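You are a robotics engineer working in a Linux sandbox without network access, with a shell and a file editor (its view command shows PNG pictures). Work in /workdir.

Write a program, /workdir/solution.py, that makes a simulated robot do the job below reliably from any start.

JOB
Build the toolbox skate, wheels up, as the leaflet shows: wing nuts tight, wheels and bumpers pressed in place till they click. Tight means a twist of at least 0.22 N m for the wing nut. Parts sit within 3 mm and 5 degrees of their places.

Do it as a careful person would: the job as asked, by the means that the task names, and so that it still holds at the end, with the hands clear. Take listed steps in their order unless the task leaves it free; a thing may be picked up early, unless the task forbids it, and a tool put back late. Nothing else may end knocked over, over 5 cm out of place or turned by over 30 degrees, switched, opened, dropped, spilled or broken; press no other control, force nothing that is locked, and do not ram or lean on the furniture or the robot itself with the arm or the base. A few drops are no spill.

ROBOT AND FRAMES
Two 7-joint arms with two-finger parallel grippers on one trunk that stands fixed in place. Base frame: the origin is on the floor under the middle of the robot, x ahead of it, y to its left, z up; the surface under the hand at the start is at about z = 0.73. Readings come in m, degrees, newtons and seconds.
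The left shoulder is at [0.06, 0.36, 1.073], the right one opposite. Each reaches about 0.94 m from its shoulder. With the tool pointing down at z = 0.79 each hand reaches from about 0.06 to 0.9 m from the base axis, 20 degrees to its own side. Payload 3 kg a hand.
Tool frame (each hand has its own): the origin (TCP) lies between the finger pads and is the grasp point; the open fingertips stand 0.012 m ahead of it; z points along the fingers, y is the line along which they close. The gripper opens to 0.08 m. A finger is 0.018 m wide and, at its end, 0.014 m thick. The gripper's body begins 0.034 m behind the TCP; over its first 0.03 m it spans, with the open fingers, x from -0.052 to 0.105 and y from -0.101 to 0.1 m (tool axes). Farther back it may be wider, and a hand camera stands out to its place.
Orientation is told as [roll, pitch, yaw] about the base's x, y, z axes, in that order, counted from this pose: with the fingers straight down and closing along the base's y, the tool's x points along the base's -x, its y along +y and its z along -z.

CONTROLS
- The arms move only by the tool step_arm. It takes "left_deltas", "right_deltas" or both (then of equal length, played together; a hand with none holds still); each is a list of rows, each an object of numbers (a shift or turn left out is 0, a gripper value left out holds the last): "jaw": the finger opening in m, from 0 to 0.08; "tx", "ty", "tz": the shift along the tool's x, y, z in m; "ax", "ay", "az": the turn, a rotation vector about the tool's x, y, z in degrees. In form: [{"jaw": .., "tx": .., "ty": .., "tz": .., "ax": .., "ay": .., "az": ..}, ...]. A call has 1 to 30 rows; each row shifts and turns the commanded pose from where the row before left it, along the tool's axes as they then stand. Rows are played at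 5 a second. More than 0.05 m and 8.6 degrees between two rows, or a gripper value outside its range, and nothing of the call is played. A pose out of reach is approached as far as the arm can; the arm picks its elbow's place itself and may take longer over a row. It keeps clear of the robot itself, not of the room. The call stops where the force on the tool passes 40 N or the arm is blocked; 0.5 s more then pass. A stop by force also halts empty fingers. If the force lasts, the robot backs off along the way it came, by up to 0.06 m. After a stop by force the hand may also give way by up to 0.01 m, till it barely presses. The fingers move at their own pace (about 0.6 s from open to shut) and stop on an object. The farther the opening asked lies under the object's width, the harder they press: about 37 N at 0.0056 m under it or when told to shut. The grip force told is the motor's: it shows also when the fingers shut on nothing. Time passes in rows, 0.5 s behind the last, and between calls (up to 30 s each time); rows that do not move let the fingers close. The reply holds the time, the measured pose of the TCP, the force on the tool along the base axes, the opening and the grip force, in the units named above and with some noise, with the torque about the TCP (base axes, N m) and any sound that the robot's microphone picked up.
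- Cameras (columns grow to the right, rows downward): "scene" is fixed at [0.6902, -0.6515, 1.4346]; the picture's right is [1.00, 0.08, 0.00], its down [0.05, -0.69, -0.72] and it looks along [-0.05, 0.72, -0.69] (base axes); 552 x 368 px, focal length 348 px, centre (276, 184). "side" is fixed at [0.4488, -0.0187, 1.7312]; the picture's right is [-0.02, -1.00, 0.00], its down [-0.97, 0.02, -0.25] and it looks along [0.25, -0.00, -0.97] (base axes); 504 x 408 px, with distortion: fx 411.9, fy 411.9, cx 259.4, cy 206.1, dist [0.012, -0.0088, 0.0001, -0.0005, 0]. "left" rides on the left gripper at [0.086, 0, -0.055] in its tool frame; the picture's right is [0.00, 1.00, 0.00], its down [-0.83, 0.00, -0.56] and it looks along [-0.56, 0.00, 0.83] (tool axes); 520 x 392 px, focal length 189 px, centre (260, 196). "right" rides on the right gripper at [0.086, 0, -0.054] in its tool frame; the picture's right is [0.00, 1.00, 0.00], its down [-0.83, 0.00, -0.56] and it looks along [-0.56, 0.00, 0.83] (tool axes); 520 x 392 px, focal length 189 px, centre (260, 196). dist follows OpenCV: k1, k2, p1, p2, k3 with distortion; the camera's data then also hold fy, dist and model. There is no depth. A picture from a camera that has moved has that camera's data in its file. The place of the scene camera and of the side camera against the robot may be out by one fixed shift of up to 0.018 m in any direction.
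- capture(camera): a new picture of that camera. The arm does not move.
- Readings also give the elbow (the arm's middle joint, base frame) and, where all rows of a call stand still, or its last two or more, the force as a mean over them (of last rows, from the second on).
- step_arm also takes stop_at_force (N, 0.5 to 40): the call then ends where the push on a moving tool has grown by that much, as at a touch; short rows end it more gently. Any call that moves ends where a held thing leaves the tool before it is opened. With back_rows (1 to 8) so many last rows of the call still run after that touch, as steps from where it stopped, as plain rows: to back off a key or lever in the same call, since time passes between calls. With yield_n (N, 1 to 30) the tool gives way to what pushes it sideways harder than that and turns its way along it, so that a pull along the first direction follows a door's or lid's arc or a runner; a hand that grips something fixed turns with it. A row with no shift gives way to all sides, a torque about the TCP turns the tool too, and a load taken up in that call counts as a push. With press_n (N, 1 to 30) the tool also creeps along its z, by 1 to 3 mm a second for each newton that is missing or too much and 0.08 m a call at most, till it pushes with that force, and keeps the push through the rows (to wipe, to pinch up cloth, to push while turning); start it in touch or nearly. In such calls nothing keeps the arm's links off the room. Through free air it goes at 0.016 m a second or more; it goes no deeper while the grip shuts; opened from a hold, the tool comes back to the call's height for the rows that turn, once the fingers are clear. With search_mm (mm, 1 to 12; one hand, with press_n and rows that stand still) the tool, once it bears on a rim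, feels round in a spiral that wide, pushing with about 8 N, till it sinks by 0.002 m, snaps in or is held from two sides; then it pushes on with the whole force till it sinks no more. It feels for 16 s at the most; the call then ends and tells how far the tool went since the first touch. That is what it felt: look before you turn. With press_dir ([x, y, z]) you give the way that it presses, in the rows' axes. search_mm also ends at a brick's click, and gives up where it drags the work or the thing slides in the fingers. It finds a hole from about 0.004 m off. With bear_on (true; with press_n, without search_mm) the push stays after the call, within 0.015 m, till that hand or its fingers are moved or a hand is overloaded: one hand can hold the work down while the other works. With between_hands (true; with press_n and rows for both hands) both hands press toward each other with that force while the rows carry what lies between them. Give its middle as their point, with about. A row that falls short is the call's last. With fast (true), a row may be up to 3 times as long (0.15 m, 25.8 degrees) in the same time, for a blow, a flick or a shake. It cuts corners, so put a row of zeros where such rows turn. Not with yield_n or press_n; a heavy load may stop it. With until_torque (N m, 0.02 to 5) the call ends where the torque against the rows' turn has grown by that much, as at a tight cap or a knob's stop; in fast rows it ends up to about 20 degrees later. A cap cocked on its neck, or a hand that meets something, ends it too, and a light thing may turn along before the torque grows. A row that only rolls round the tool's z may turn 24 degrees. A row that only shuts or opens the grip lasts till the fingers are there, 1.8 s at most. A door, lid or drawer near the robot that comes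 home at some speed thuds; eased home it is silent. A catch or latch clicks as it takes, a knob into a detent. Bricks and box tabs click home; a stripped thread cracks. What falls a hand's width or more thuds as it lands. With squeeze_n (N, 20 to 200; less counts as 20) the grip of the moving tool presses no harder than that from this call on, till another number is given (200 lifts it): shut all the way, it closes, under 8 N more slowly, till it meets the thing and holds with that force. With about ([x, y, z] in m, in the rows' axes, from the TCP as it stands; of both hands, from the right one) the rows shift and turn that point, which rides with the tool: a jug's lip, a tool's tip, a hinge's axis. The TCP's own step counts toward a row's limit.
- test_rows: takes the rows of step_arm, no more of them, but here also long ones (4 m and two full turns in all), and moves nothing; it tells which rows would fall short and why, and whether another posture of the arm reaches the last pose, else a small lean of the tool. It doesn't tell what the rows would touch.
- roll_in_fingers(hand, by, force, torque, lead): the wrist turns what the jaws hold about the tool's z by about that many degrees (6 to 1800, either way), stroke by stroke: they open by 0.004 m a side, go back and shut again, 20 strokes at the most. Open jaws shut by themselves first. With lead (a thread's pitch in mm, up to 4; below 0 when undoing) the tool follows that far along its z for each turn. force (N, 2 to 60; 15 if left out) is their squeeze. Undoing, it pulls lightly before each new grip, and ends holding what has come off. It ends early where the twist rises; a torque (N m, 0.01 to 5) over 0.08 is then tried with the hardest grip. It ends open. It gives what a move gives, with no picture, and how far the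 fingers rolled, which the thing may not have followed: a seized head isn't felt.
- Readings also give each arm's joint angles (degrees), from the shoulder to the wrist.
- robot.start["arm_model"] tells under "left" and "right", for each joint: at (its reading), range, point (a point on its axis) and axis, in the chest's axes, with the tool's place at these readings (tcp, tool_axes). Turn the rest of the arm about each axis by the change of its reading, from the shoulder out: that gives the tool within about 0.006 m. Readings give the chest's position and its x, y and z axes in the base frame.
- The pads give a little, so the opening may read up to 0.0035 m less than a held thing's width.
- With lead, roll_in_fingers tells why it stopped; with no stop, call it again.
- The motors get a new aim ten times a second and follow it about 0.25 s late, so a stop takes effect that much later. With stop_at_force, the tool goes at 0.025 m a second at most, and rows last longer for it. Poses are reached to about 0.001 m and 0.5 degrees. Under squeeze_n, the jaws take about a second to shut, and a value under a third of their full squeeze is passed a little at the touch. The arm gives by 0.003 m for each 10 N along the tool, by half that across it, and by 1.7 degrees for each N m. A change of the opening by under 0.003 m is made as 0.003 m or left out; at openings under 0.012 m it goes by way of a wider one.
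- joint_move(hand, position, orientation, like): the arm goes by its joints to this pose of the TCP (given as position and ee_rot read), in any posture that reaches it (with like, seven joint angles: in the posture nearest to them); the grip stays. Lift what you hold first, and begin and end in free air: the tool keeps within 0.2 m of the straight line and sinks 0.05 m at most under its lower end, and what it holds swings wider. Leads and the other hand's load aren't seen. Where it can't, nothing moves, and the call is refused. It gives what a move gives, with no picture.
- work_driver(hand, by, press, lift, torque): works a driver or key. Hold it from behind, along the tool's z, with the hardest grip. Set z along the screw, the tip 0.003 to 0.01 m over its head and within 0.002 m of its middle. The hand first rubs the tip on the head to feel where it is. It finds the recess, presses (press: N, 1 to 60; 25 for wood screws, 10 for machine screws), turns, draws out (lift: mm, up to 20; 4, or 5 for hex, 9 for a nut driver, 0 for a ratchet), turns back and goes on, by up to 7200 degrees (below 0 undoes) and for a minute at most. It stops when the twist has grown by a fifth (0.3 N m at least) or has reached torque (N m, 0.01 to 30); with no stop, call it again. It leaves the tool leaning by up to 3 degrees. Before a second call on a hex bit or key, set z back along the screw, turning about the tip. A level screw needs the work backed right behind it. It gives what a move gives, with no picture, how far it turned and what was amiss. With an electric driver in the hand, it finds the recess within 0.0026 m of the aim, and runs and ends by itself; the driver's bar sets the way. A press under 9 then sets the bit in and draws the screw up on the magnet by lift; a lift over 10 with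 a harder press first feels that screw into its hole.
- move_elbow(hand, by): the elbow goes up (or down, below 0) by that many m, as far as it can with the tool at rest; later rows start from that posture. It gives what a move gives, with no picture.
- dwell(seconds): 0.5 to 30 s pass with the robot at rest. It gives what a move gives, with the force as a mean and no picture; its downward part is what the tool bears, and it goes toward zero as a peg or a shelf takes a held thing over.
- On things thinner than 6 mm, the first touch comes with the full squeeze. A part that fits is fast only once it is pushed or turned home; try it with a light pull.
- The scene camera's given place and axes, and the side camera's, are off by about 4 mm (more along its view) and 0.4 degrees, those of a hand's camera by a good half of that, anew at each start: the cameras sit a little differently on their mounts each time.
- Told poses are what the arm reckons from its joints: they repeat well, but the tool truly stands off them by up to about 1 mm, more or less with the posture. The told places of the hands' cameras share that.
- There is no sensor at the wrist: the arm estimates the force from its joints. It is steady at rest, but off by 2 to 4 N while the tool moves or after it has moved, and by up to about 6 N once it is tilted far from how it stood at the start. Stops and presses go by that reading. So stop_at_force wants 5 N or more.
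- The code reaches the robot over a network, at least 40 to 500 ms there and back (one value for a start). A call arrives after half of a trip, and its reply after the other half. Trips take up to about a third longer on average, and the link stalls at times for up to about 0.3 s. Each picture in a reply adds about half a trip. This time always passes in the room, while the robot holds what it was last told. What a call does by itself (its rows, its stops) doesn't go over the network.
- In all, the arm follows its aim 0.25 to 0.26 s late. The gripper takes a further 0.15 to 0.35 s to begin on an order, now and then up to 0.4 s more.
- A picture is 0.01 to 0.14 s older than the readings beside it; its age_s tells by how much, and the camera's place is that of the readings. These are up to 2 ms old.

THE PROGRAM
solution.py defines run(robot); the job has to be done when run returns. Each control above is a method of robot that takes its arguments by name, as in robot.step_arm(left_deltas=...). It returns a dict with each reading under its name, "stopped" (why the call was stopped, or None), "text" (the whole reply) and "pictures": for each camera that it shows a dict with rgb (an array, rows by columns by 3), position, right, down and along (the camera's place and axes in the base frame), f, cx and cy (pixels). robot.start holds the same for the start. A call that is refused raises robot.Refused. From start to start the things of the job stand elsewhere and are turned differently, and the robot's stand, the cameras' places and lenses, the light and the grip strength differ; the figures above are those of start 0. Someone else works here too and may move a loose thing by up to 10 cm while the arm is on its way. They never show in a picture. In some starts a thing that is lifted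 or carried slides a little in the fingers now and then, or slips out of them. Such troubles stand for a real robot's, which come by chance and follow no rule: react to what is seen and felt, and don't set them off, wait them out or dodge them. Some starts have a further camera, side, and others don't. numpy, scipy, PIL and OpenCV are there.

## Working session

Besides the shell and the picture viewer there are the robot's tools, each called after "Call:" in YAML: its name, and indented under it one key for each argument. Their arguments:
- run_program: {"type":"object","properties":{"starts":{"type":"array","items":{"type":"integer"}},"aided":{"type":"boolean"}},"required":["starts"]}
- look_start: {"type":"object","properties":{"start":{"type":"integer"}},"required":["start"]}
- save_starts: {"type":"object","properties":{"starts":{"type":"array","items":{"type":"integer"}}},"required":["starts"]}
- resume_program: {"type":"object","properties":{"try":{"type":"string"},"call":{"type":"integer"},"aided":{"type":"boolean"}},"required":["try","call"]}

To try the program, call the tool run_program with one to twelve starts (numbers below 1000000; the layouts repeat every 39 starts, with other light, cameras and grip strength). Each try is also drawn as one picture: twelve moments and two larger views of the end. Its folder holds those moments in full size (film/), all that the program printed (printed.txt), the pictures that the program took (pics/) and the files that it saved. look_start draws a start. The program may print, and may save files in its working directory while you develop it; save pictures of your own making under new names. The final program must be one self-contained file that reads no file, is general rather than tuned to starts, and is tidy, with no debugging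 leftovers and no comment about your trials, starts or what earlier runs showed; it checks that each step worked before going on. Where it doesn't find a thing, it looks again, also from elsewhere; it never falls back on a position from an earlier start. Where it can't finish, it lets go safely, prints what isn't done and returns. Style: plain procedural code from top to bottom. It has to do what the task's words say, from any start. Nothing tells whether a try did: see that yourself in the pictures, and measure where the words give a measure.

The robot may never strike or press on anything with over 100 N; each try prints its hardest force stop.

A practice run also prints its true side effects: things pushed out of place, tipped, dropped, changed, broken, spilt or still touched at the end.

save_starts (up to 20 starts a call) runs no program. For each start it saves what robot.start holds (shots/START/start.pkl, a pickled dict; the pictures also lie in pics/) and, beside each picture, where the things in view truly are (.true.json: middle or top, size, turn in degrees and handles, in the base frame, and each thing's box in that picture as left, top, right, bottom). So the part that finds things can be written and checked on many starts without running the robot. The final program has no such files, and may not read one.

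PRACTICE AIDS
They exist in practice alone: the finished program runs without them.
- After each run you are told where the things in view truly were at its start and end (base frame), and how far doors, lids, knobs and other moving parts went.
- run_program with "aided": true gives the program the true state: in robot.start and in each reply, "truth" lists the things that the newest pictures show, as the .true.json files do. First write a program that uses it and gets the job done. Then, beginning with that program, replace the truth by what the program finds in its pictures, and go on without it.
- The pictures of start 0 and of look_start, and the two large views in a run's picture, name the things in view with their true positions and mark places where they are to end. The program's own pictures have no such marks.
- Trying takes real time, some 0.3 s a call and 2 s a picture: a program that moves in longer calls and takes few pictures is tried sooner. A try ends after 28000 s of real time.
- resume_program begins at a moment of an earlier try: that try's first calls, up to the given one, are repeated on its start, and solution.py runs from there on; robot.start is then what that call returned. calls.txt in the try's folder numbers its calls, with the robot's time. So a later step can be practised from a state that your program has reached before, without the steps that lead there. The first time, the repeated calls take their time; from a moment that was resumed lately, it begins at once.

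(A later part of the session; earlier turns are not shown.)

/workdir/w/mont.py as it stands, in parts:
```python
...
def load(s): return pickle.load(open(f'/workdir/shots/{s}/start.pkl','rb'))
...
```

Call:
run_program:
  starts: [228,229,231,233,234,236,239,241]

```text
start 228: the program ran to its end; ended at 1141 s after 423 calls; force stops 0; side effects: none; picture: runs/046_start228/film.png
truly, at the start (base frame, m): wheel fork middle [0.408, 0.06, 0.751], turned -144.0 degrees; wheel fork middle [0.79, 0.365, 0.751], turned 73.0 degrees; wheel fork middle [0.699, 0.277, 0.751], turned -6.0 degrees; wheel fork middle [0.577, 0.297, 0.751], turned -114.0 degrees; wing nut middle [0.421, -0.311, 0.739], turned 143.0 degrees; wing nut middle [0.672, -0.298, 0.739], turned 5.0 degrees; wing nut middle [0.612, -0.231, 0.739], turned 41.0 degrees; wing nut middle [0.496, -0.294, 0.739], turned 43.0 degrees; skate wheel middle [0.426, 0.2, 0.75], turned -96.0 degrees; skate wheel middle [0.779, -0.189, 0.75], turned 81.0 degrees; skate wheel middle [0.778, 0.265, 0.75], turned 137.0 degrees; skate wheel middle [0.451, -0.126, 0.75], turned -166.0 degrees; corner bumper middle [0.435, -0.049, 0.737], turned 2.0 degrees; corner bumper middle [0.852, -0.301, 0.737], turned -40.0 degrees; corner bumper middle [0.736, -0.384, 0.737], turned -27.0 degrees; corner bumper middle [0.775, -0.307, 0.737], turned 52.0 degrees
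truly, at the end (base frame, m): wheel fork middle [0.553, -0.098, 0.759], turned 179.0 degrees; wheel fork middle [0.554, 0.077, 0.759], turned -1.0 degrees; wheel fork middle [0.636, 0.075, 0.759], turned -1.0 degrees; wheel fork middle [0.635, -0.099, 0.759], turned 179.0 degrees; wing nut middle [0.553, -0.066, 0.751], turned 149.0 degrees; wing nut middle [0.635, -0.067, 0.751], turned 96.0 degrees; wing nut middle [0.636, 0.043, 0.751], turned 78.0 degrees; wing nut middle [0.554, 0.044, 0.751], turned 171.0 degrees; skate wheel middle [0.634, -0.125, 0.773], turned 179.0 degrees; skate wheel middle [0.636, 0.101, 0.773], turned -1.0 degrees; skate wheel middle [0.554, 0.103, 0.773], turned 179.0 degrees; skate wheel middle [0.552, -0.124, 0.773], turned -1.0 degrees; corner bumper middle [0.529, -0.168, 0.745], turned 4.0 degrees; corner bumper middle [0.659, 0.146, 0.745], turned -149.0 degrees; corner bumper middle [0.533, 0.148, 0.745], turned 36.0 degrees; corner bumper middle [0.655, -0.17, 0.745], turned 73.0 degrees
Trying again: stopped in row 11 (right hand): the held thing left the tool; the commanded pose is now the measured one.

start 229: the program ran to its end; ended at 1416 s after 511 calls; force stops 2, the hardest at 40 N; side effects: none; picture: runs/046_start229/film.png
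truly, at the start (base frame, m): wheel fork middle [0.518, 0.141, 0.751], turned 10.0 degrees; wheel fork middle [0.545, 0.352, 0.751], turned -78.0 degrees; wheel fork middle [0.883, 0.274, 0.751], turned 175.0 degrees; wheel fork middle [0.716, 0.348, 0.751], turned 70.0 degrees; wing nut middle [0.537, -0.414, 0.739], turned -78.0 degrees; wing nut middle [0.68, -0.425, 0.739], turned -34.0 degrees; wing nut middle [0.914, -0.337, 0.739], turned -45.0 degrees; wing nut middle [0.49, -0.341, 0.739], turned 18.0 degrees; skate wheel middle [0.672, 0.212, 0.75], turned 75.0 degrees; skate wheel middle [0.75, 0.131, 0.749], turned -174.0 degrees; skate wheel middle [0.76, -0.082, 0.749], turned -174.0 degrees; skate wheel middle [0.803, -0.249, 0.75], turned -115.0 degrees; corner bumper middle [0.751, -0.347, 0.737], turned -114.0 degrees; corner bumper middle [0.614, -0.307, 0.737], turned 17.0 degrees; corner bumper middle [0.416, -0.191, 0.737], turned -75.0 degrees; corner bumper middle [0.452, -0.103, 0.737], turned 57.0 degrees
truly, at the end (base frame, m): wheel fork middle [0.602, 0.077, 0.759], turned 0.0 degrees; wheel fork middle [0.604, -0.097, 0.759], turned -180.0 degrees; wheel fork middle [0.684, 0.077, 0.759], turned 0.0 degrees; wheel fork middle [0.685, -0.097, 0.759], turned -179.0 degrees; wing nut middle [0.685, -0.064, 0.751], turned 111.0 degrees; wing nut middle [0.602, 0.045, 0.751], turned -74.0 degrees; wing nut middle [0.603, -0.065, 0.751], turned 169.0 degrees; skate wheel middle [0.602, 0.103, 0.773], turned 0.0 degrees; skate wheel middle [0.684, 0.103, 0.773], turned 0.0 degrees; skate wheel middle [0.604, -0.123, 0.773], turned 0.0 degrees; skate wheel middle [0.686, -0.123, 0.773], turned 0.0 degrees; corner bumper middle [0.58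, 0.148, 0.745], turned -47.0 degrees; corner bumper middle [0.708, -0.167, 0.745], turned -45.0 degrees; corner bumper middle [0.582, -0.168, 0.745], turned 150.0 degrees; corner bumper middle [0.706, 0.149, 0.745], turned -123.0 degrees; pin link middle [0.59, -0.5, 0.753], turned -88.0 degrees
Trying again: stopped in row 7 (right hand): the held thing left the tool; the commanded pose is now the measured one.
Trying again: stopped in row 8 (right hand): the held thing left the tool; the commanded pose is now the measured one.

start 231: the program ran to its end; ended at 1316 s after 483 calls; force stops 1, the hardest at 40 N; side effects: none; picture: runs/046_start231/film.png
truly, at the start (base frame, m): wheel fork middle [0.784, 0.183, 0.751], turned -96.0 degrees; wheel fork middle [0.898, 0.303, 0.751], turned 82.0 degrees; wheel fork middle [0.625, 0.323, 0.751], turned -142.0 degrees; wheel fork middle [0.485, 0.2, 0.751], turned -179.0 degrees; wing nut middle [0.48, -0.139, 0.739], turned -43.0 degrees; wing nut middle [0.489, -0.21, 0.739], turned 34.0 degrees; wing nut middle [0.762, -0.383, 0.739], turned -105.0 degrees; wing nut middle [0.521, -0.344, 0.739], turned -55.0 degrees; skate wheel middle [0.454, 0.044, 0.75], turned 16.0 degrees; skate wheel middle [0.649, -0.292, 0.75], turned -140.0 degrees; skate wheel middle [0.751, -0.051, 0.749], turned -173.0 degrees; skate wheel middle [0.787, -0.26, 0.75], turned -37.0 degrees; corner bumper middle [0.467, -0.028, 0.737], turned 84.0 degrees; corner bumper middle [0.54, -0.418, 0.737], turned -59.0 degrees; corner bumper middle [0.668, -0.414, 0.737], turned -141.0 degrees; corner bumper middle [0.529, -0.285, 0.737], turned -5.0 degrees
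truly, at the end (base frame, m): wheel fork middle [0.602, 0.078, 0.759], turned 1.0 degrees; wheel fork middle [0.685, 0.079, 0.759], turned 1.0 degrees; wheel fork middle [0.606, -0.095, 0.759], turned -179.0 degrees; wheel fork middle [0.688, -0.094, 0.759], turned -179.0 degrees; wing nut middle [0.605, -0.064, 0.751], turned -21.0 degrees; wing nut middle [0.603, 0.046, 0.751], turned 111.0 degrees; wing nut middle [0.687, -0.062, 0.751], turned -74.0 degrees; wing nut middle [0.685, 0.048, 0.751], turned -41.0 degrees; skate wheel middle [0.606, -0.121, 0.773], turned 1.0 degrees; skate wheel middle [0.684, 0.105, 0.773], turned 1.0 degrees; skate wheel middle [0.688, -0.12, 0.773], turned 1.0 degrees; skate wheel middle [0.602, 0.104, 0.773], turned 2.0 degrees; corner bumper middle [0.711, -0.165, 0.745], turned -41.0 degrees; corner bumper middle [0.585, -0.167, 0.745], turned -147.0 degrees; corner bumper middle [0.58, 0.149, 0.745], turned -76.0 degrees; corner bumper middle [0.706, 0.151, 0.745], turned -16.0 degrees
Trying again: the wing nut did not go in.

start 233: the program ran to its end; ended at 1100 s after 435 calls; force stops 0; side effects: none; picture: runs/046_start233/film.png
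truly, at the start (base frame, m): wheel fork middle [0.405, 0.034, 0.751], turned -60.0 degrees; wheel fork middle [0.733, 0.409, 0.751], turned 129.0 degrees; wheel fork middle [0.788, 0.211, 0.751], turned -9.0 degrees; wheel fork middle [0.921, 0.316, 0.751], turned 32.0 degrees; wing nut middle [0.754, -0.333, 0.739], turned -99.0 degrees; wing nut middle [0.486, -0.224, 0.739], turned -149.0 degrees; wing nut middle [0.518, -0.008, 0.739], turned -118.0 degrees; wing nut middle [0.406, -0.217, 0.739], turned -34.0 degrees; skate wheel middle [0.697, 0.292, 0.75], turned -89.0 degrees; skate wheel middle [0.798, 0.046, 0.76], turned -88.0 degrees; skate wheel middle [0.877, -0.356, 0.75], turned 134.0 degrees; skate wheel middle [0.84, -0.196, 0.75], turned 57.0 degrees; corner bumper middle [0.65, -0.288, 0.737], turned -24.0 degrees; corner bumper middle [0.541, -0.399, 0.737], turned -95.0 degrees; corner bumper middle [0.737, -0.237, 0.737], turned -50.0 degrees; corner bumper middle [0.751, -0.402, 0.737], turned 127.0 degrees
truly, at the end (base frame, m): wheel fork middle [0.686, -0.097, 0.759], turned 180.0 degrees; wheel fork middle [0.604, -0.096, 0.759], turned 180.0 degrees; wheel fork middle [0.604, 0.077, 0.759], turned -1.0 degrees; wheel fork middle [0.686, 0.077, 0.759], turned 0.0 degrees; wing nut middle [0.686, -0.065, 0.751], turned -44.0 degrees; wing nut middle [0.604, -0.065, 0.751], turned 1.0 degrees; wing nut middle [0.604, 0.045, 0.751], turned -44.0 degrees; wing nut middle [0.686, 0.045, 0.751], turned 127.0 degrees; skate wheel middle [0.686, -0.123, 0.773], turned 0.0 degrees; skate wheel middle [0.686, 0.103, 0.773], turned -1.0 degrees; skate wheel middle [0.604, -0.122, 0.773], turned 0.0 degrees; skate wheel middle [0.604,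 0.103, 0.773], turned -180.0 degrees; corner bumper middle [0.582, -0.168, 0.745], turned -53.0 degrees; corner bumper middle [0.708, 0.148, 0.745], turned 99.0 degrees; corner bumper middle [0.708, -0.168, 0.745], turned 162.0 degrees; corner bumper middle [0.582, 0.148, 0.745], turned -39.0 degrees
Trying again: the wing nut has slid too far in the fingers.

start 234: the program ran to its end; ended at 1103 s after 415 calls; force stops 0; side effects: none; picture: runs/046_start234/film.png
truly, at the start (base frame, m): wheel fork middle [0.817, 0.33, 0.751], turned 14.0 degrees; wheel fork middle [0.508, 0.025, 0.751], turned -15.0 degrees; wheel fork middle [0.571, 0.301, 0.751], turned 173.0 degrees; wheel fork middle [0.653, 0.303, 0.751], turned 26.0 degrees; wing nut middle [0.529, -0.132, 0.739], turned -15.0 degrees; wing nut middle [0.891, -0.244, 0.739], turned 138.0 degrees; wing nut middle [0.499, -0.08, 0.739], turned -167.0 degrees; wing nut middle [0.756, -0.184, 0.739], turned 133.0 degrees; skate wheel middle [0.786, 0.222, 0.75], turned 73.0 degrees; skate wheel middle [0.819, 0.072, 0.76], turned -89.0 degrees; skate wheel middle [0.829, -0.137, 0.75], turned -110.0 degrees; skate wheel middle [0.821, -0.068, 0.76], turned -89.0 degrees; corner bumper middle [0.728, -0.335, 0.737], turned -17.0 degrees; corner bumper middle [0.425, -0.099, 0.737], turned 170.0 degrees; corner bumper middle [0.543, -0.222, 0.737], turned 166.0 degrees; corner bumper middle [0.793, -0.243, 0.737], turned -131.0 degrees
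truly, at the end (base frame, m): wheel fork middle [0.685, 0.127, 0.759], turned 0.0 degrees; wheel fork middle [0.603, 0.128, 0.759], turned 0.0 degrees; wheel fork middle [0.603, -0.046, 0.759], turned 180.0 degrees; wheel fork middle [0.684, -0.047, 0.759], turned 179.0 degrees; wing nut middle [0.603, -0.015, 0.751], turned -33.0 degrees; wing nut middle [0.603, 0.095, 0.751], turned 130.0 degrees; wing nut middle [0.685, 0.095, 0.751], turned 124.0 degrees; wing nut middle [0.685, -0.015, 0.751], turned 135.0 degrees; skate wheel middle [0.603, 0.154, 0.773], turned 1.0 degrees; skate wheel middle [0.686, 0.153, 0.773], turned 179.0 degrees; skate wheel middle [0.603, -0.072, 0.773], turned -1.0 degrees; skate wheel middle [0.684, -0.073, 0.773], turned -1.0 degrees; corner bumper middle [0.581, 0.198, 0.745], turned 58.0 degrees; corner bumper middle [0.707, 0.198, 0.745], turned 37.0 degrees; corner bumper middle [0.58, -0.118, 0.745], turned -135.0 degrees; corner bumper middle [0.706, -0.118, 0.745], turned 122.0 degrees
Trying again: stopped in row 25 (left hand): the held thing left the tool; the commanded pose is now the measured one.

start 236: the program ran to its end; ended at 1259 s after 465 calls; force stops 0; side effects: none; picture: runs/046_start236/film.png
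truly, at the start (base frame, m): wheel fork middle [0.92, 0.296, 0.751], turned 143.0 degrees; wheel fork middle [0.461, 0.327, 0.751], turned 65.0 degrees; wheel fork middle [0.781, 0.194, 0.751], turned 84.0 degrees; wheel fork middle [0.792, 0.352, 0.751], turned 29.0 degrees; wing nut middle [0.611, -0.297, 0.739], turned 164.0 degrees; wing nut middle [0.582, -0.385, 0.739], turned -9.0 degrees; wing nut middle [0.864, -0.331, 0.739], turned -30.0 degrees; wing nut middle [0.665, -0.255, 0.739], turned 71.0 degrees; skate wheel middle [0.758, -0.015, 0.749], turned 173.0 degrees; skate wheel middle [0.67, 0.251, 0.75], turned -113.0 degrees; skate wheel middle [0.79, -0.202, 0.75], turned -115.0 degrees; skate wheel middle [0.716, -0.393, 0.75], turned -162.0 degrees; corner bumper middle [0.491, -0.082, 0.737], turned -169.0 degrees; corner bumper middle [0.791, -0.408, 0.737], turned -13.0 degrees; corner bumper middle [0.761, -0.318, 0.737], turned 112.0 degrees; corner bumper middle [0.887, -0.246, 0.737], turned 99.0 degrees
truly, at the end (base frame, m): wheel fork middle [0.606, 0.078, 0.759], turned 0.0 degrees; wheel fork middle [0.604, -0.095, 0.759], turned 180.0 degrees; wheel fork middle [0.688, 0.078, 0.759], turned -1.0 degrees; wheel fork middle [0.687, -0.096, 0.759], turned 180.0 degrees; wing nut middle [0.605, 0.046, 0.751], turned -51.0 degrees; wing nut middle [0.687, 0.046, 0.751], turned -23.0 degrees; wing nut middle [0.605, -0.064, 0.751], turned -46.0 degrees; wing nut middle [0.687, -0.064, 0.751], turned 165.0 degrees; skate wheel middle [0.604, -0.121, 0.773], turned 0.0 degrees; skate wheel middle [0.688, 0.104, 0.773], turned -1.0 degrees; skate wheel middle [0.606, 0.104, 0.773], turned 179.0 degrees; skate wheel middle [0.687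, -0.122, 0.773], turned -1.0 degrees; corner bumper middle [0.71, 0.149, 0.745], turned -6.0 degrees; corner bumper middle [0.582, -0.167, 0.745], turned -135.0 degrees; corner bumper middle [0.584, 0.149, 0.745], turned 166.0 degrees; corner bumper middle [0.708, -0.167, 0.745], turned -175.0 degrees

start 239: the program ran to its end; ended at 1047 s after 390 calls; force stops 0; side effects: none; picture: runs/046_start239/film.png
truly, at the start (base frame, m): wheel fork middle [0.387, 0.131, 0.751], turned -94.0 degrees; wheel fork middle [0.477, 0.342, 0.751], turned -114.0 degrees; wheel fork middle [0.619, 0.349, 0.751], turned 7.0 degrees; wheel fork middle [0.833, 0.423, 0.751], turned -38.0 degrees; wing nut middle [0.62, -0.335, 0.739], turned 173.0 degrees; wing nut middle [0.765, -0.141, 0.739], turned -146.0 degrees; wing nut middle [0.752, -0.354, 0.739], turned 162.0 degrees; wing nut middle [0.712, -0.236, 0.739], turned 80.0 degrees; skate wheel middle [0.734, 0.149, 0.76], turned -89.0 degrees; skate wheel middle [0.734, 0.079, 0.76], turned -89.0 degrees; skate wheel middle [0.735, -0.075, 0.756], turned 123.0 degrees; skate wheel middle [0.747, 0.27, 0.75], turned -47.0 degrees; corner bumper middle [0.387, -0.215, 0.737], turned -1.0 degrees; corner bumper middle [0.555, -0.246, 0.737], turned -134.0 degrees; corner bumper middle [0.846, -0.267, 0.737], turned 22.0 degrees; corner bumper middle [0.621, -0.222, 0.737], turned -152.0 degrees
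truly, at the end (base frame, m): wheel fork middle [0.554, 0.126, 0.759], turned 0.0 degrees; wheel fork middle [0.553, -0.048, 0.759], turned 180.0 degrees; wheel fork middle [0.635, 0.126, 0.759], turned -1.0 degrees; wheel fork middle [0.634, -0.049, 0.759], turned 180.0 degrees; wing nut middle [0.553, 0.094, 0.751], turned -28.0 degrees; wing nut middle [0.635, 0.094, 0.751], turned -42.0 degrees; wing nut middle [0.553, -0.016, 0.751], turned -46.0 degrees; wing nut middle [0.635, -0.016, 0.751], turned 139.0 degrees; skate wheel middle [0.634, -0.075, 0.773], turned 179.0 degrees; skate wheel middle [0.635, 0.152, 0.773], turned 0.0 degrees; skate wheel middle [0.552, -0.074, 0.773], turned 1.0 degrees; skate wheel middle [0.554, 0.152, 0.773], turned 0.0 degrees; corner bumper middle [0.658, 0.197, 0.745], turned 104.0 degrees; corner bumper middle [0.53, -0.119, 0.745], turned -75.0 degrees; corner bumper middle [0.532, 0.197, 0.745], turned -41.0 degrees; corner bumper middle [0.656, -0.119, 0.745], turned 118.0 degrees

start 241: the program ran to its end; ended at 1145 s after 420 calls; force stops 0; side effects: none; picture: runs/046_start241/film.png
truly, at the start (base frame, m): wheel fork middle [0.405, 0.072, 0.751], turned 85.0 degrees; wheel fork middle [0.469, 0.363, 0.751], turned 152.0 degrees; wheel fork middle [0.651, 0.282, 0.751], turned 60.0 degrees; wheel fork middle [0.765, 0.418, 0.751], turned -124.0 degrees; wing nut middle [0.877, -0.227, 0.739], turned -40.0 degrees; wing nut middle [0.556, -0.23, 0.739], turned 104.0 degrees; wing nut middle [0.624, -0.197, 0.739], turned 51.0 degrees; wing nut middle [0.786, -0.284, 0.739], turned 180.0 degrees; skate wheel middle [0.563, 0.375, 0.75], turned 2.0 degrees; skate wheel middle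 [0.716, 0.17, 0.756], turned -152.0 degrees; skate wheel middle [0.757, 0.315, 0.75], turned -61.0 degrees; skate wheel middle [0.754, -0.06, 0.76], turned -80.0 degrees; corner bumper middle [0.41, 0.011, 0.737], turned -120.0 degrees; corner bumper middle [0.665, -0.265, 0.737], turned -152.0 degrees; corner bumper middle [0.856, -0.298, 0.737], turned 135.0 degrees; corner bumper middle [0.786, -0.137, 0.737], turned -80.0 degrees
truly, at the end (base frame, m): wheel fork middle [0.554, 0.126, 0.759], turned 0.0 degrees; wheel fork middle [0.554, -0.047, 0.759], turned -180.0 degrees; wheel fork middle [0.636, 0.127, 0.759], turned 0.0 degrees; wheel fork middle [0.636, -0.048, 0.759], turned -180.0 degrees; wing nut middle [0.554, 0.095, 0.751], turned 103.0 degrees; wing nut middle [0.554, -0.015, 0.751], turned 142.0 degrees; wing nut middle [0.636, 0.095, 0.751], turned 117.0 degrees; wing nut middle [0.636, -0.015, 0.751], turned 92.0 degrees; skate wheel middle [0.554, -0.073, 0.773], turned 0.0 degrees; skate wheel middle [0.636, 0.153, 0.773], turned 179.0 degrees; skate wheel middle [0.554, 0.152, 0.773], turned 180.0 degrees; skate wheel middle [0.636, -0.074, 0.773], turned 180.0 degrees; corner bumper middle [0.658, 0.198, 0.745], turned 31.0 degrees; corner bumper middle [0.658, -0.118, 0.745], turned 119.0 degrees; corner bumper middle [0.532, -0.118, 0.745], turned -165.0 degrees; corner bumper middle [0.532, 0.198, 0.745], turned 38.0 degrees
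```

```bash
cd /workdir; for s in 229 231; do echo == $s; cat runs/046_start$s/printed.txt; grep -n -i -E "stop|force" runs/046_start$s/calls.txt | head; done; head -5 runs/046_start229/calls.txt
python3 - <<'E'
import json, glob, numpy as np
for f in sorted(glob.glob('runs/046_start229/pics/*.json'))[-45:]:
    c=json.load(open(f))
    if 'position' not in c: continue
    P=np.array(c['position']); d=np.array([0.684,0.045,0.751])-P; z=d@c['along']
    u,v=c['cx']+c['f']*(d@c['right'])/z, c['cy']+c['f']*(d@c['down'])/z
    if z>0 and 0<u<520 and 0<v<340: print(f, round(u), round(v), round(z,3))
E
```

```text
== 229
Trying again: stopped in row 7 (right hand): the held thing left the tool; the commanded pose is now the measured one.
Trying again: stopped in row 8 (right hand): the held thing left the tool; the commanded pose is now the measured one.
== 231
Trying again: the wing nut did not go in.
1 4.2 s step_arm
2 5.8 s joint_move
3 7.5 s step_arm
4 7.8 s capture
5 9.8 s step_arm
runs/046_start229/pics/318_right.json 392 302 0.235
runs/046_start229/pics/331_right.json 86 209 0.236
runs/046_start229/pics/333_right.json 319 277 0.315
runs/046_start229/pics/335_right.json 381 325 0.221
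runs/046_start229/pics/340_right.json 112 267 0.133
runs/046_start229/pics/379_right.json 288 290 0.195
runs/046_start229/pics/381_right.json 119 256 0.176
runs/046_start229/pics/396_right.json 422 264 0.195
runs/046_start229/pics/401_right.json 419 255 0.2
runs/046_start229/pics/407_left.json 340 249 0.185
runs/046_start229/pics/421_left.json 186 198 0.148
runs/046_start229/pics/426_left.json 185 191 0.15
runs/046_start229/pics/429_left.json 128 144 0.18
runs/046_start229/pics/441_right.json 102 307 0.225
runs/046_start229/pics/448_right.json 277 247 0.272
runs/046_start229/pics/451_right.json 138 167 0.202
runs/046_start229/pics/453_right.json 159 298 0.213
runs/046_start229/pics/459_right.json 201 265 0.192
runs/046_start229/pics/465_right.json 205 253 0.199
runs/046_start229/pics/468_right.json 319 250 0.384
runs/046_start229/pics/478_right.json 362 318 0.244
runs/046_start229/pics/484_right.json 474 197 0.147
runs/046_start229/pics/490_right.json 473 191 0.149
runs/046_start229/pics/519_left.json 319 27 0.072
runs/046_start229/pics/525_left.json 302 44 0.092
runs/046_start229/pics/533_left.json 303 59 0.095
runs/046_start229/pics/559_right.json 44 41 0.091
runs/046_start229/pics/566_right.json 52 60 0.095
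```

View /workdir/runs/046_start229/film.png

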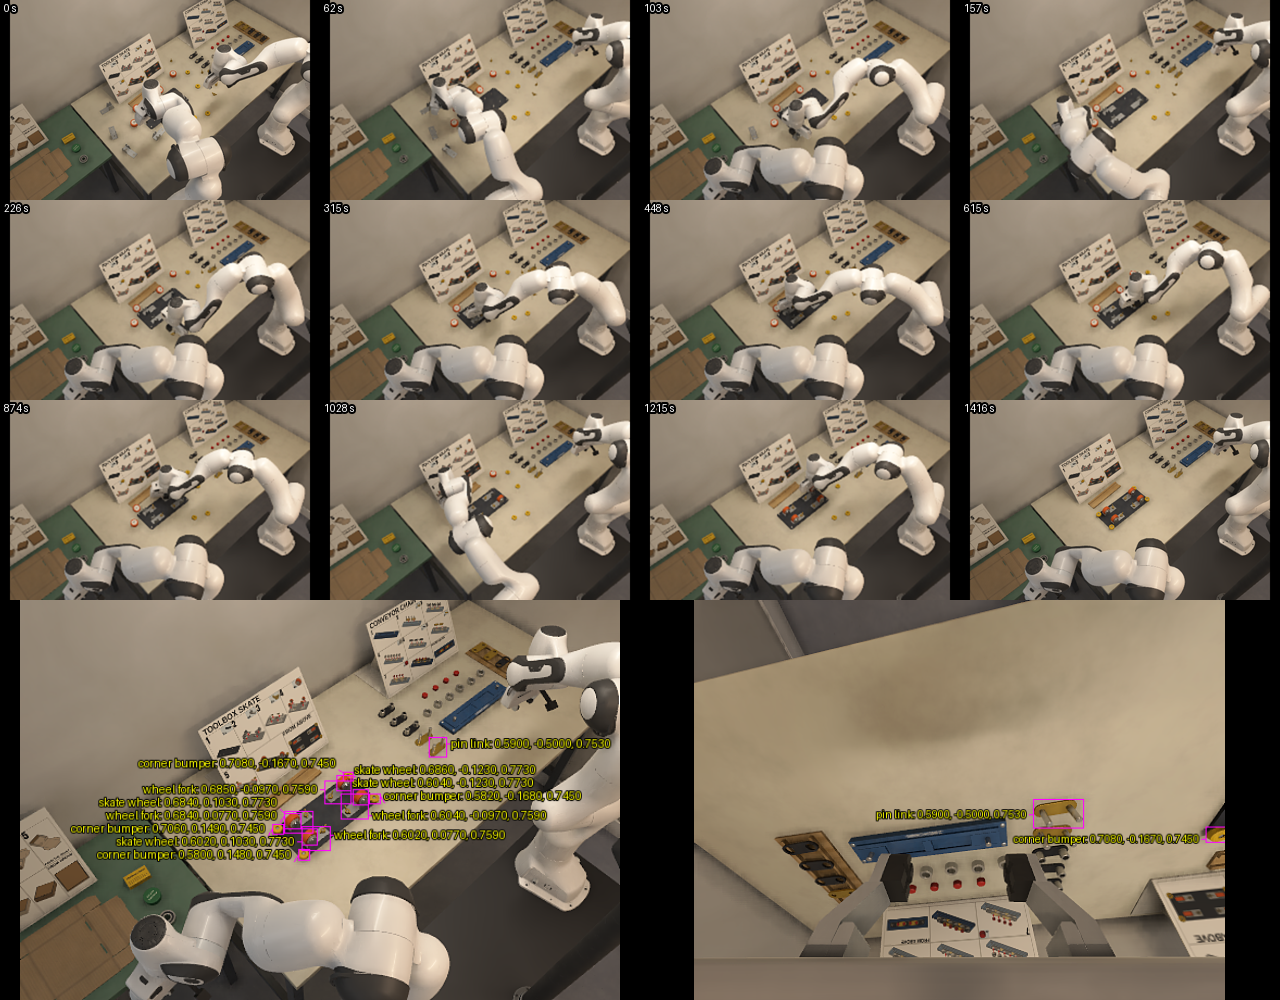

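View /workdir/runs/046_start231/film.png

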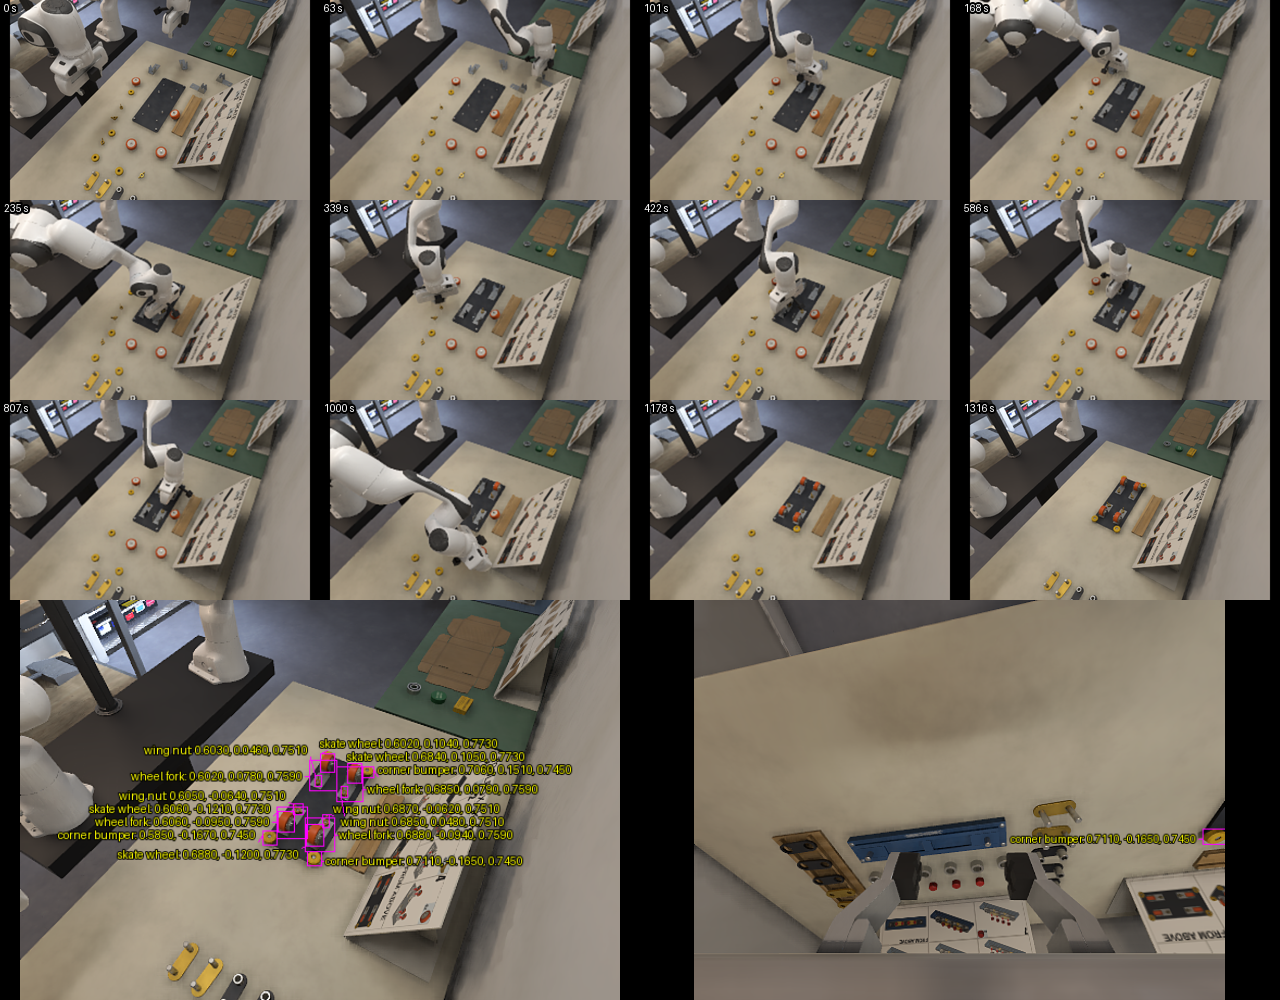

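View /workdir/runs/046_start229/pics/533_left.png

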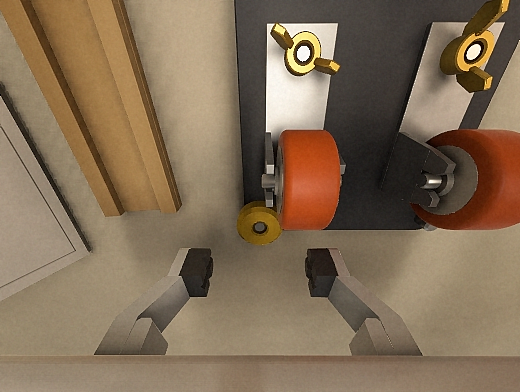

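```bash
cd /workdir; ls src w | head -80; grep -n "stopped" solution.py | head -40; for s in 229 231; do echo == $s; awk '{d=$2-p; p=$2; if ($4=="roll_in_fingers") printf "%s@%s(%.0fs) ", $1,$2,d}' runs/046_start$s/calls.txt; echo; done
```

```text
src:
a_shapes.py
b_vision.py
c_find.py
d_room.py
e_move.py
f_plan.py
g_handle.py
h_run.py

w:
a.txt
b.txt
base.py
bird.py
build.sh
cases.pkl
collect.py
dev.py
e1.py
e2.py
e3.py
e4.py
e5.py
exp1.py
final.py
fixed0.pkl
fixed1.pkl
fs.py
jt.py
keep_solution.py
lg.py
logger.py
m.png
m2.png
meas.py
meas2.py
meas3.py
meas4.py
mont.py
o0
o1
o1.txt
o2.txt
pic.py
replay.py
src_before_ctx
st14.pkl
st16.pkl
st17.pkl
st18.pkl
st19.pkl
st2.pkl
st23.pkl
st24.pkl
st27.pkl
st3.pkl
st35.pkl
st38.pkl
st5.pkl
sub.py
sv21.png
sv3.png
sv31.png
sv5.png
t.py
t10.py
t11.py
t12.py
t13.py
t14.py
t15.py
t16.py
t17.py
t18.py
t2.py
t20.py
t21.py
t22.py
t23.py
885:    """Gives the robot an order that moves it; tells why that was stopped, if it was."""
891:    return state["reply"]["stopped"]
896:        stopped = command("step_arm", **{hand + "_deltas": rows[first:first + 30]}, **options)
897:        if stopped:
898:            return stopped
928:        stopped = move(hand, shifted(goal, -unit(off) * 0.3 * norm(off) * (norm(off) < 2 * MM)), 0.02)
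929:        if stopped or norm(state["reply"][hand + "_force"]) > 20:
1036:        stopped = play(hand, rows)
1037:        if not (stopped and "left the tool" in stopped and held and holding(hand, held["width"])):
1039:    if stopped:
1040:        raise Failed(stopped)
1619:    if choice["dips"] and not state["reply"]["stopped"]:  # A wing's tip lies on the table: go right down to it.
1727:    stopped = move(hand, raised(low, by), 2 * MM)
1730:    if stays and not stopped:
1908:        stopped = play(hand, turn_rows(left, 22.5 if height > 2.5 * MM else 8), until_torque=0.5)
1909:        for _ in range(6 if stopped else 0):
== 229

== 231
```

```bash
cd /workdir; sed -n 880,935p solution.py; sed -n 1715,2080p solution.py
```

```text
    return (max(0.68 * width - 2 * MM, 1 * MM) < opening_of(hand) < width + 6.5 * MM
            and state["reply"][hand + "_finger_force"] > 1.5)


def command(name, **arguments):
    """Gives the robot an order that moves it; tells why that was stopped, if it was."""
    try:
        state["reply"] = getattr(state["robot"], name)(**arguments)
    except state["robot"].Refused as refusal:
        raise Failed(f"refused: {refusal}") from None
    state["heard"] += str(state["reply"].get("heard") or "")
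    return state["reply"]["stopped"]


def play(hand, rows, **options):
    for first in range(0, len(rows), 30):
        stopped = command("step_arm", **{hand + "_deltas": rows[first:first + 30]}, **options)
        if stopped:
            return stopped
    return None


def rows_along(poses):
    rows = []
    for here, there in zip(poses, poses[1:]):
        step = inv(here) @ there
        values = np.r_[step[:3, 3], Rotation.from_matrix(step[:3, :3]).as_rotvec(degrees=True)]
        rows.append(dict(zip(("tx", "ty", "tz", "ax", "ay", "az"), map(float, values))))
    return rows


def straight(start, goal, step=0.04):
    """Poses from start to goal, both included."""
    turn = Rotation.from_matrix(start[:3, :3].T @ goal[:3, :3]).as_rotvec()
    n = int(np.ceil(max(distance(start, goal) / step, angle(start, goal) / 8, 1)))
    return [shifted(start @ twist(np.r_[0, 0, 0, turn * i / n]), (goal - start)[:3, 3] * i / n) for i in range(n + 1)]


def move(hand, goal, step=0.04, **options):
    return play(hand, rows_along(straight(tool(hand), goal, step)), **options)


def settle(hand, goal, within):
    """Brings the tool to a near pose in free air. Small corrections are made short, as the joints stick and slip."""
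    for _ in range(3):
        off = (goal - tool(hand))[:3, 3]
        if norm(off * (1, 1, 0.5)) < within and angle(tool(hand), goal) < 0.8:
            return
        stopped = move(hand, shifted(goal, -unit(off) * 0.3 * norm(off) * (norm(off) < 2 * MM)), 0.02)
        if stopped or norm(state["reply"][hand + "_force"]) > 20:
            move(hand, raised(tool(hand), 0.02), 0.01)
            raise Failed("the hand met something")
    if distance(tool(hand), goal) > 3 * MM or angle(tool(hand), goal) > 2:
        raise Failed("the arm fell short")



def lower(hand, goal, beyond, force, step=1 * MM):
    """Goes down toward a pose, and a little beyond, till it bears. Tells how far over the pose it then is."""
    move(hand, raised(goal, -beyond), step, stop_at_force=force)
    if state["held"]:
        check_hold()
    return tool(hand)[2, 3] - goal[2, 3]


def resists_pull(hand, by):
    """Pulls upward with about 2 N for each mm. Tells whether the held part stays down, and eases off if so."""
    low = tool(hand)
    stopped = move(hand, raised(low, by), 2 * MM)
    check_hold()
    stays = tool(hand)[2, 3] - low[2, 3] < 1.5 * MM
    if stays and not stopped:
        move(hand, raised(tool(hand), -by), 4 * MM)
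    return stays


def set_down(plan):
    """Lowers the held part onto the table and lets go. If it lies other than planned, it is looked for."""
    hand, held, (_, planned, opening) = plan["hand"], state["held"], plan["put"]
    kind, room = held["kind"], make_room(things_about())
    travel(hand, over_things(planned[None], hand_boxes(opening, held), room, 0.016)[0])
    if not held["rough"]:
        measure_grip(look(hand))
    goal = aligned(kind, plan["release"], planned)
    able = (not held["rough"] and np.isfinite(strain(hand, goal[None])[0])
            and clearance(hand, goal[None], hand_boxes(opening), room)[0] > -2 * MM)
    goal = goal if able else planned
    settle(hand, over_things(goal[None], hand_boxes(opening, held), room, 0.009)[0], 2 * MM)
    over = lower(hand, goal, 5 * MM, 5, 1 * MM)
    let_go(hand, max(opening, opening_of(hand) + 7 * MM))
    state["moves"] += 1
    point = middle_of(kind, plan["rest"])
    state["failures"] = [failure for failure in state["failures"] if norm(failure[1] - point) > 0.04]
    if able and abs(over) < 6 * MM and not held["hooked"]:
        state["loose"].append(dict(kind=kind, pose=plan["rest"], score=1))
    else:
        state["lost"] = (kind, point)


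# ---------------------------------------------------------------- mounting

THREAD_PITCH = 1.25 * MM
WING_ROOM = 42 * MM
TIGHT = 0.62  # N m as read: the twist asked for, and the most that the reading is off by
ENTRY = {"fork": 13.5 * MM, "wing nut": 10 * MM, "wheel": 12.5 * MM, "bumper": 12.3 * MM}
TOP = {"wheel": 25 * MM, "bumper": 7 * MM}  # over the middle of the parts that click


def deck_seen(view):
    """The deck as it lies against this hand here; the arm's own small errors change with its posture."""
    things = nearby(view["tool"][:3, 3], within=0.4)
    if state["held"]:
        things.append((state["held"]["kind"], view["tool"] @ inv(state["held"]["grip"])))
    view = hiding(view, things)
    deck = fit("deck", state["deck"], [view], (2, 2, 0.4, 0.05, 0.05, 0.2))
    score = edge_support(view, "deck", deck)[0]
    if score < 0.6:  # It may have been pushed.
        turned = [state["deck"] @ frame(yaw=yaw) for yaw in range(-8, 9, 2)]
        pushed = best_fit("deck", turned, [view], 20, 2, (4, 4, 0.4, 0.05, 0.05, 2), 3, False)[1]
        if edge_support(view, "deck", pushed)[0] > max(score + 0.15, 0.5):
            state["deck"] = pushed
            return pushed
    if score < 0.28:
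        state["deck lost"] = True
        raise Failed("the deck is not where it was seen")
    return deck if score > 0.35 else state["deck"]


def check_fork(view, deck, place):
    """Makes sure, before its nut goes on, that a fork has not been lifted off its place."""
    target = deck @ PLACES["fork"][place]
    view = hiding(in_front(view, "fork", target), [("wing nut", held_pose())])
    score, share = edge_support(view, "fork", fit("fork", target, [view], (1.5, 1.5, 0.3, 0.3, 0.3, 1), (4, 3, 2, 1.5)))
    if share > 0.4 and score < 0.2:
        state["mounted"]["fork"].remove(place)
        raise Failed("a fork has left its place")


def aim(plan):
    """Hovers over the place and sights part and deck. Gives the tool's pose with the part seated."""
    hand, kind = plan["hand"], state["held"]["kind"]
    hover = 0.04 if kind == "wheel" else ENTRY[kind] + SAG[kind] + 0.012
    goal = aligned(kind, state["deck"] @ PLACES[kind][plan["place"]], plan["put"][1])
    if distance(tool(hand), goal) > hover + 0.01 or angle(tool(hand), goal) > 10:
        travel(hand, raised(goal, hover))
    for _ in range(3):
        settle(hand, raised(goal, hover), 2.5 * MM)
        view = look(hand)
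        if not measure_grip(view) and (kind == "fork" or state["held"]["misses"]):
            raise Failed(f"the {kind} is not made out in the fingers")
        deck = deck_seen(view)
        if kind == "wing nut" and (kind, plan["place"]) not in state["refusals"]:
            check_fork(view, deck, plan["place"])
        before, goal = goal, aligned(kind, deck @ PLACES[kind][plan["place"]], plan["put"][1])
        askew = kind == "wing nut" and (tilt_of(goal) < 172 or norm(inv(state["held"]["grip"])[:2, 3]) > 5 * MM)
        gap = clearance(hand, goal[None], hand_boxes(state["held"]["width"]), make_room(things_about()))[0]
        if askew or gap < -2.5 * MM or angle(goal, plan["put"][1]) > 35:
            raise Failed(f"the {kind} has slid too far in the fingers")
        if distance(before, goal) < 4 * MM and angle(before, goal) < 4:
            break
    settle(hand, raised(goal, hover if kind == "wheel" else ENTRY[kind] + 4 * MM), 0.6 * MM)
    return goal


def feel_in(hand, goal, force=10):
    """Feels round for the hole from where the part bears. Gives the goal as that has shifted it."""
    play(hand, [{}], press_n=force, search_mm=3, press_dir=(-tool(hand)[2, :3]).tolist())
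    check_hold()
    return shifted(goal, (tool(hand) - goal)[:3, 3] * (1, 1, 0))


def seat_fork(hand, goal):
    over = lower(hand, goal, 4 * MM, 9, 2 * MM)
    for _ in range(2):
        if over > 2.5 * MM:
            goal = feel_in(hand, goal)
            over = tool(hand)[2, 3] - goal[2, 3]
    return over < 2.5 * MM


def clicked():
    return "snap" in state["heard"] or "click" in state["heard"]


def push_home(hand, kind, place):
    """Pushes a part that rests on its catch down with the shut fingertips, till it clicks."""
    part = deck_seen(look(hand)) @ PLACES[kind][place]
    goal = tool(hand)
    tip = np.array([-9 * np.clip(goal[2, 0] / 0.1, -1, 1), 0, 12]) * MM
    goal[:3, 3] = part[:3, 3] + (0, 0, TOP[kind]) - goal[:3, :3] @ tip
    set_jaws(hand, 0)
    settle(hand, raised(goal, ENTRY[kind] + 3 * MM), 1 * MM)
    for force in (8, 26, 33, 38):
        if not clicked():
            lower(hand, goal, 16 * MM, force, 1 * MM)
    move(hand, raised(goal, 0.035), 0.015)
    set_jaws(hand, 0.05)


def press_in(hand, goal):
    if not clicked():
        lower(hand, goal, 12 * MM, 22, 1.5 * MM)
    return clicked() or tool(hand)[2, 3] - goal[2, 3] < 8 * MM


def seat_wheel(hand, goal):
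    for force, step in ((8, 3 * MM), (12, 1.5 * MM)):
        over = lower(hand, goal, 0, force, step)
        if over < 8 * MM:
            return press_in(hand, goal)
    return False


def seat_bumper(hand, goal):
    over = lower(hand, goal, 0, 13, 1.5 * MM)
    if over > 6 * MM and not clicked():
        goal = feel_in(hand, goal, 13)
    return (clicked() or tool(hand)[2, 3] - goal[2, 3] < 6 * MM) and press_in(hand, goal)


def turned_about(pose, centre, degrees):
    """The pose turned clockwise, as seen from above, about a vertical line."""
    return frame(centre, yaw=-degrees) @ frame(-centre) @ pose


def turn_rows(degrees, pace):
    count = int(np.ceil(abs(degrees) / pace))
    return [{"az": float(degrees / count)}] * count


def tighten(hand, stud):
    """Runs a started nut down in half turns, in the middle of the wrist's range, till it resists the twist."""
    seat = state["deck"] @ PLACES["wing nut"][0]
    height = np.clip(held_pose()[2, 3] - seat[2, 3], 0, 8 * MM)
    spin = state["reply"][hand + "_joint angles"][6] - np.mean(state["spin range"][hand])
    last = yaw_of(tool(hand)) - 90 - spin * state["spin sense"][hand]
    level = (seat @ GRIPS["wing nut"][0]["pose"])[2, 3] + height
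    play(hand, [{"jaw": WING_ROOM}, {"tz": -3 * MM}, {}])
    settle(hand, frame(np.r_[stud[:2], level], yaw=yaw_of(tool(hand)) + 180) @ DOWN, 0.6 * MM)
    for _ in range(24):
        left = (yaw_of(tool(hand)) - last + 90) % 360 - 90
        rows = [{"jaw": WING_ROOM}]
        if left < 60:
            sink = float(np.clip(height, 0, THREAD_PITCH / 2))
            rows += turn_rows(-180, 22.5) + [{"tz": sink}]
            left, height = left + 180, height - sink
        play(hand, rows + [{"jaw": 0}])
        if not 10 * MM < opening_of(hand) < 38 * MM:
            break
        stopped = play(hand, turn_rows(left, 22.5 if height > 2.5 * MM else 8), until_torque=0.5)
        for _ in range(6 if stopped else 0):
            if state["reply"][hand + "_torque"][2] < TIGHT:
                play(hand, turn_rows(8, 4) + [{}] * 2)
        if state["reply"][hand + "_torque"][2] >= TIGHT:
            return
    let_go(hand, WING_ROOM)
    state["lost"] = ("wing nut", stud)
    raise Failed("the wing nut did not get tight")


def seat_nut(hand, goal):
    """Sets the nut on its stud and gives it half a turn; if a light pull then finds it caught, tightens it."""
    over = lower(hand, goal, -5 * MM, 6)
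    if over > 9.8 * MM and state["held"]["misses"]:
        feel_in(hand, goal, 8)
    start, stud = tool(hand), held_pose()[:3, 3]
    play(hand, rows_along([turned_about(start, stud, degrees) for degrees in np.linspace(0, 180, 24)]), press_n=6)
    low = tool(hand)
    if not resists_pull(hand, 8 * MM):
        play(hand, [{"tz": -0.015}] + turn_rows(-max(angle(start, low), 1), 22.5))
        return False
    tighten(hand, (start + low)[:3, 3] / 2 if angle(start, low) > 170 else stud)
    return True


def shows_seated(view, kind, place):
    target = deck_seen(view) @ PLACES[kind][place]
    poses = target @ SPINS[:12 if kind == "wing nut" else 1]
    score, pose = best_fit(kind, poses, [in_front(view, kind, target)], 9, 1, (4, 4, 0, 0, 0, 8), 2, False)
    if kind == "wing nut":
        state["wings"][place] = yaw_of(inv(target) @ pose)
    return score > 0.45 and distance(pose, target) < 3 * MM


def mount(plan):
    """Brings the held part to its place, seats it, lets go and checks it in a picture."""
    hand, kind, place = plan["hand"], state["held"]["kind"], plan["place"]
    seat = {"fork": seat_fork, "wing nut": seat_nut, "wheel": seat_wheel, "bumper": seat_bumper}[kind]
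    for _ in range(3):
        goal = aim(plan)
        state["heard"] = ""
        if seat(hand, goal):
            break
        state["held"]["misses"] += 1
        move(hand, raised(goal, 0.03), 0.01)
    else:
        raise Failed(f"the {kind} did not go in")
    let_go(hand, plan["put"][2])
    point = middle_of(kind, state["deck"] @ PLACES[kind][place])
    state["lost"] = (kind, point)
    if kind in TOP and not clicked():
        push_home(hand, kind, place)
        if not clicked():
            raise Failed(f"the {kind} did not click")
    state["mounted"][kind].append(place)
    try:
        if not (shows_seated(look(hand), kind, place)
                or any(shows_seated(view, kind, place) for view in views_of(point, 0.1, 2))):
            raise Failed(f"the {kind} does not sit in its place")
    except Failed:
        state["mounted"][kind].remove(place)
        raise
    state.update({"lost": None, "moves": 0, "in vain": []})


def stays_fast(hand):
    """A part taken from about its place may be fast there already; if so, it is finished there and left."""
    held = state["held"]
    kind, pose = held["kind"], held_pose()
    for place in set(range(4)) - set(state["mounted"][kind]):
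        off = (pose - state["deck"] @ PLACES[kind][place])[:3, 3]
        if norm(off[:2]) < 4 * MM and off[2] < ENTRY[kind] and resists_pull(hand, (8 if kind == "wing nut" else 4) * MM):
            if kind == "wing nut":
                tighten(hand, pose[:3, 3])
            let_go(hand, max(held["opening"], WING_ROOM))
            if kind in TOP:
                state["heard"] = ""
                push_home(hand, kind, place)
            state["mounted"][kind].append(place)
            return True
    return False


# ---------------------------------------------------------------- the job

MOST_STEPS = 150
MOST_SEARCHES = 6


def put_aside():
    """Sets the held part down on the table, to take it afresh."""
    held = state["held"]
    plan = plan_set_down(held, held["hand"], {held["number"]: (0, None, None)}, mount_options(held["kind"]))
    if plan is None:
        raise Failed(f"no place to set the {held['kind']} down")
    set_down(plan)


def put_down_here():
    """Lowers the held part onto whatever is under it, and lets go."""
    held = state["held"]
    hand, pose = held["hand"], held_pose()
    if holding(hand, held["width"]):
        move(hand, raised(tool(hand), TABLE - pose[2, 3]), 2 * MM, stop_at_force=6)
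    state["lost"] = (held["kind"], pose[:3, 3])
    let_go(hand, held["opening"])


def run_errand(plan):
    """Takes a part and mounts it or sets it down. A failure is held against its grip and its place."""
    hand, place, kind, held = plan["hand"], plan["place"], plan["part"]["kind"], None
    try:
        take(plan)
        held = state["held"]
        if not stays_fast(hand):
            (set_down if place is None else mount)(plan)
    except Failed:
        state["failures"].append((kind, middle_of(kind, plan["part"]["pose"]), (hand, plan["grip"])))
        if held and place is not None and (not state["held"] or holding(hand, held["width"])):
            state["refusals"].append((kind, place))
            if missing(kind):  # One that was lost may lie there.
                state["lost"] = (kind, (state["deck"] @ PLACES[kind][place])[:3, 3])
        raise


def advance(kind):
    """Does the next thing that is needed to get a kind mounted."""
    held = state["held"]
    if held and holding(held["hand"], held["width"]) and held["tries"] < 2:
        held["tries"] += 1
        put_aside()
    elif held:
        put_down_here()
    elif state["deck lost"]:
        state["searches"][kind] += 1
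        search(kind)
    elif state["lost"]:
        (lost, point), state["lost"] = state["lost"], None
        search(lost, np.r_[point[:2], TABLE + 0.01])
    else:
        plan = plan_next(kind) or (plan_clearing(kind) if state["searches"][kind] and not missing(kind) else None)
        if plan:
            run_errand(plan)
        else:
            state["searches"][kind] += 1
            state["loose"] = [part for part in state["loose"] if part["kind"] != kind]
            search(kind)


def unfinished():
    return [kind for kind in KINDS if len(state["mounted"][kind]) < 4]


def run(robot):
    if not survey(begin(robot)):
        print("Not done: the deck was not found, so nothing is mounted.")
        return
    for _ in range(MOST_STEPS):
        if not unfinished() or state["searches"][unfinished()[0]] > MOST_SEARCHES:
            break
        try:
            advance(unfinished()[0])
        except Failed as trouble:
            print(f"Trying again: {trouble}.")
    try:
        if state["held"]:
            put_down_here()
        for hand in HANDS:
            park(hand)
    except Failed as trouble:
        print(f"The hands may not be clear: {trouble}.")
    for kind in unfinished():
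```

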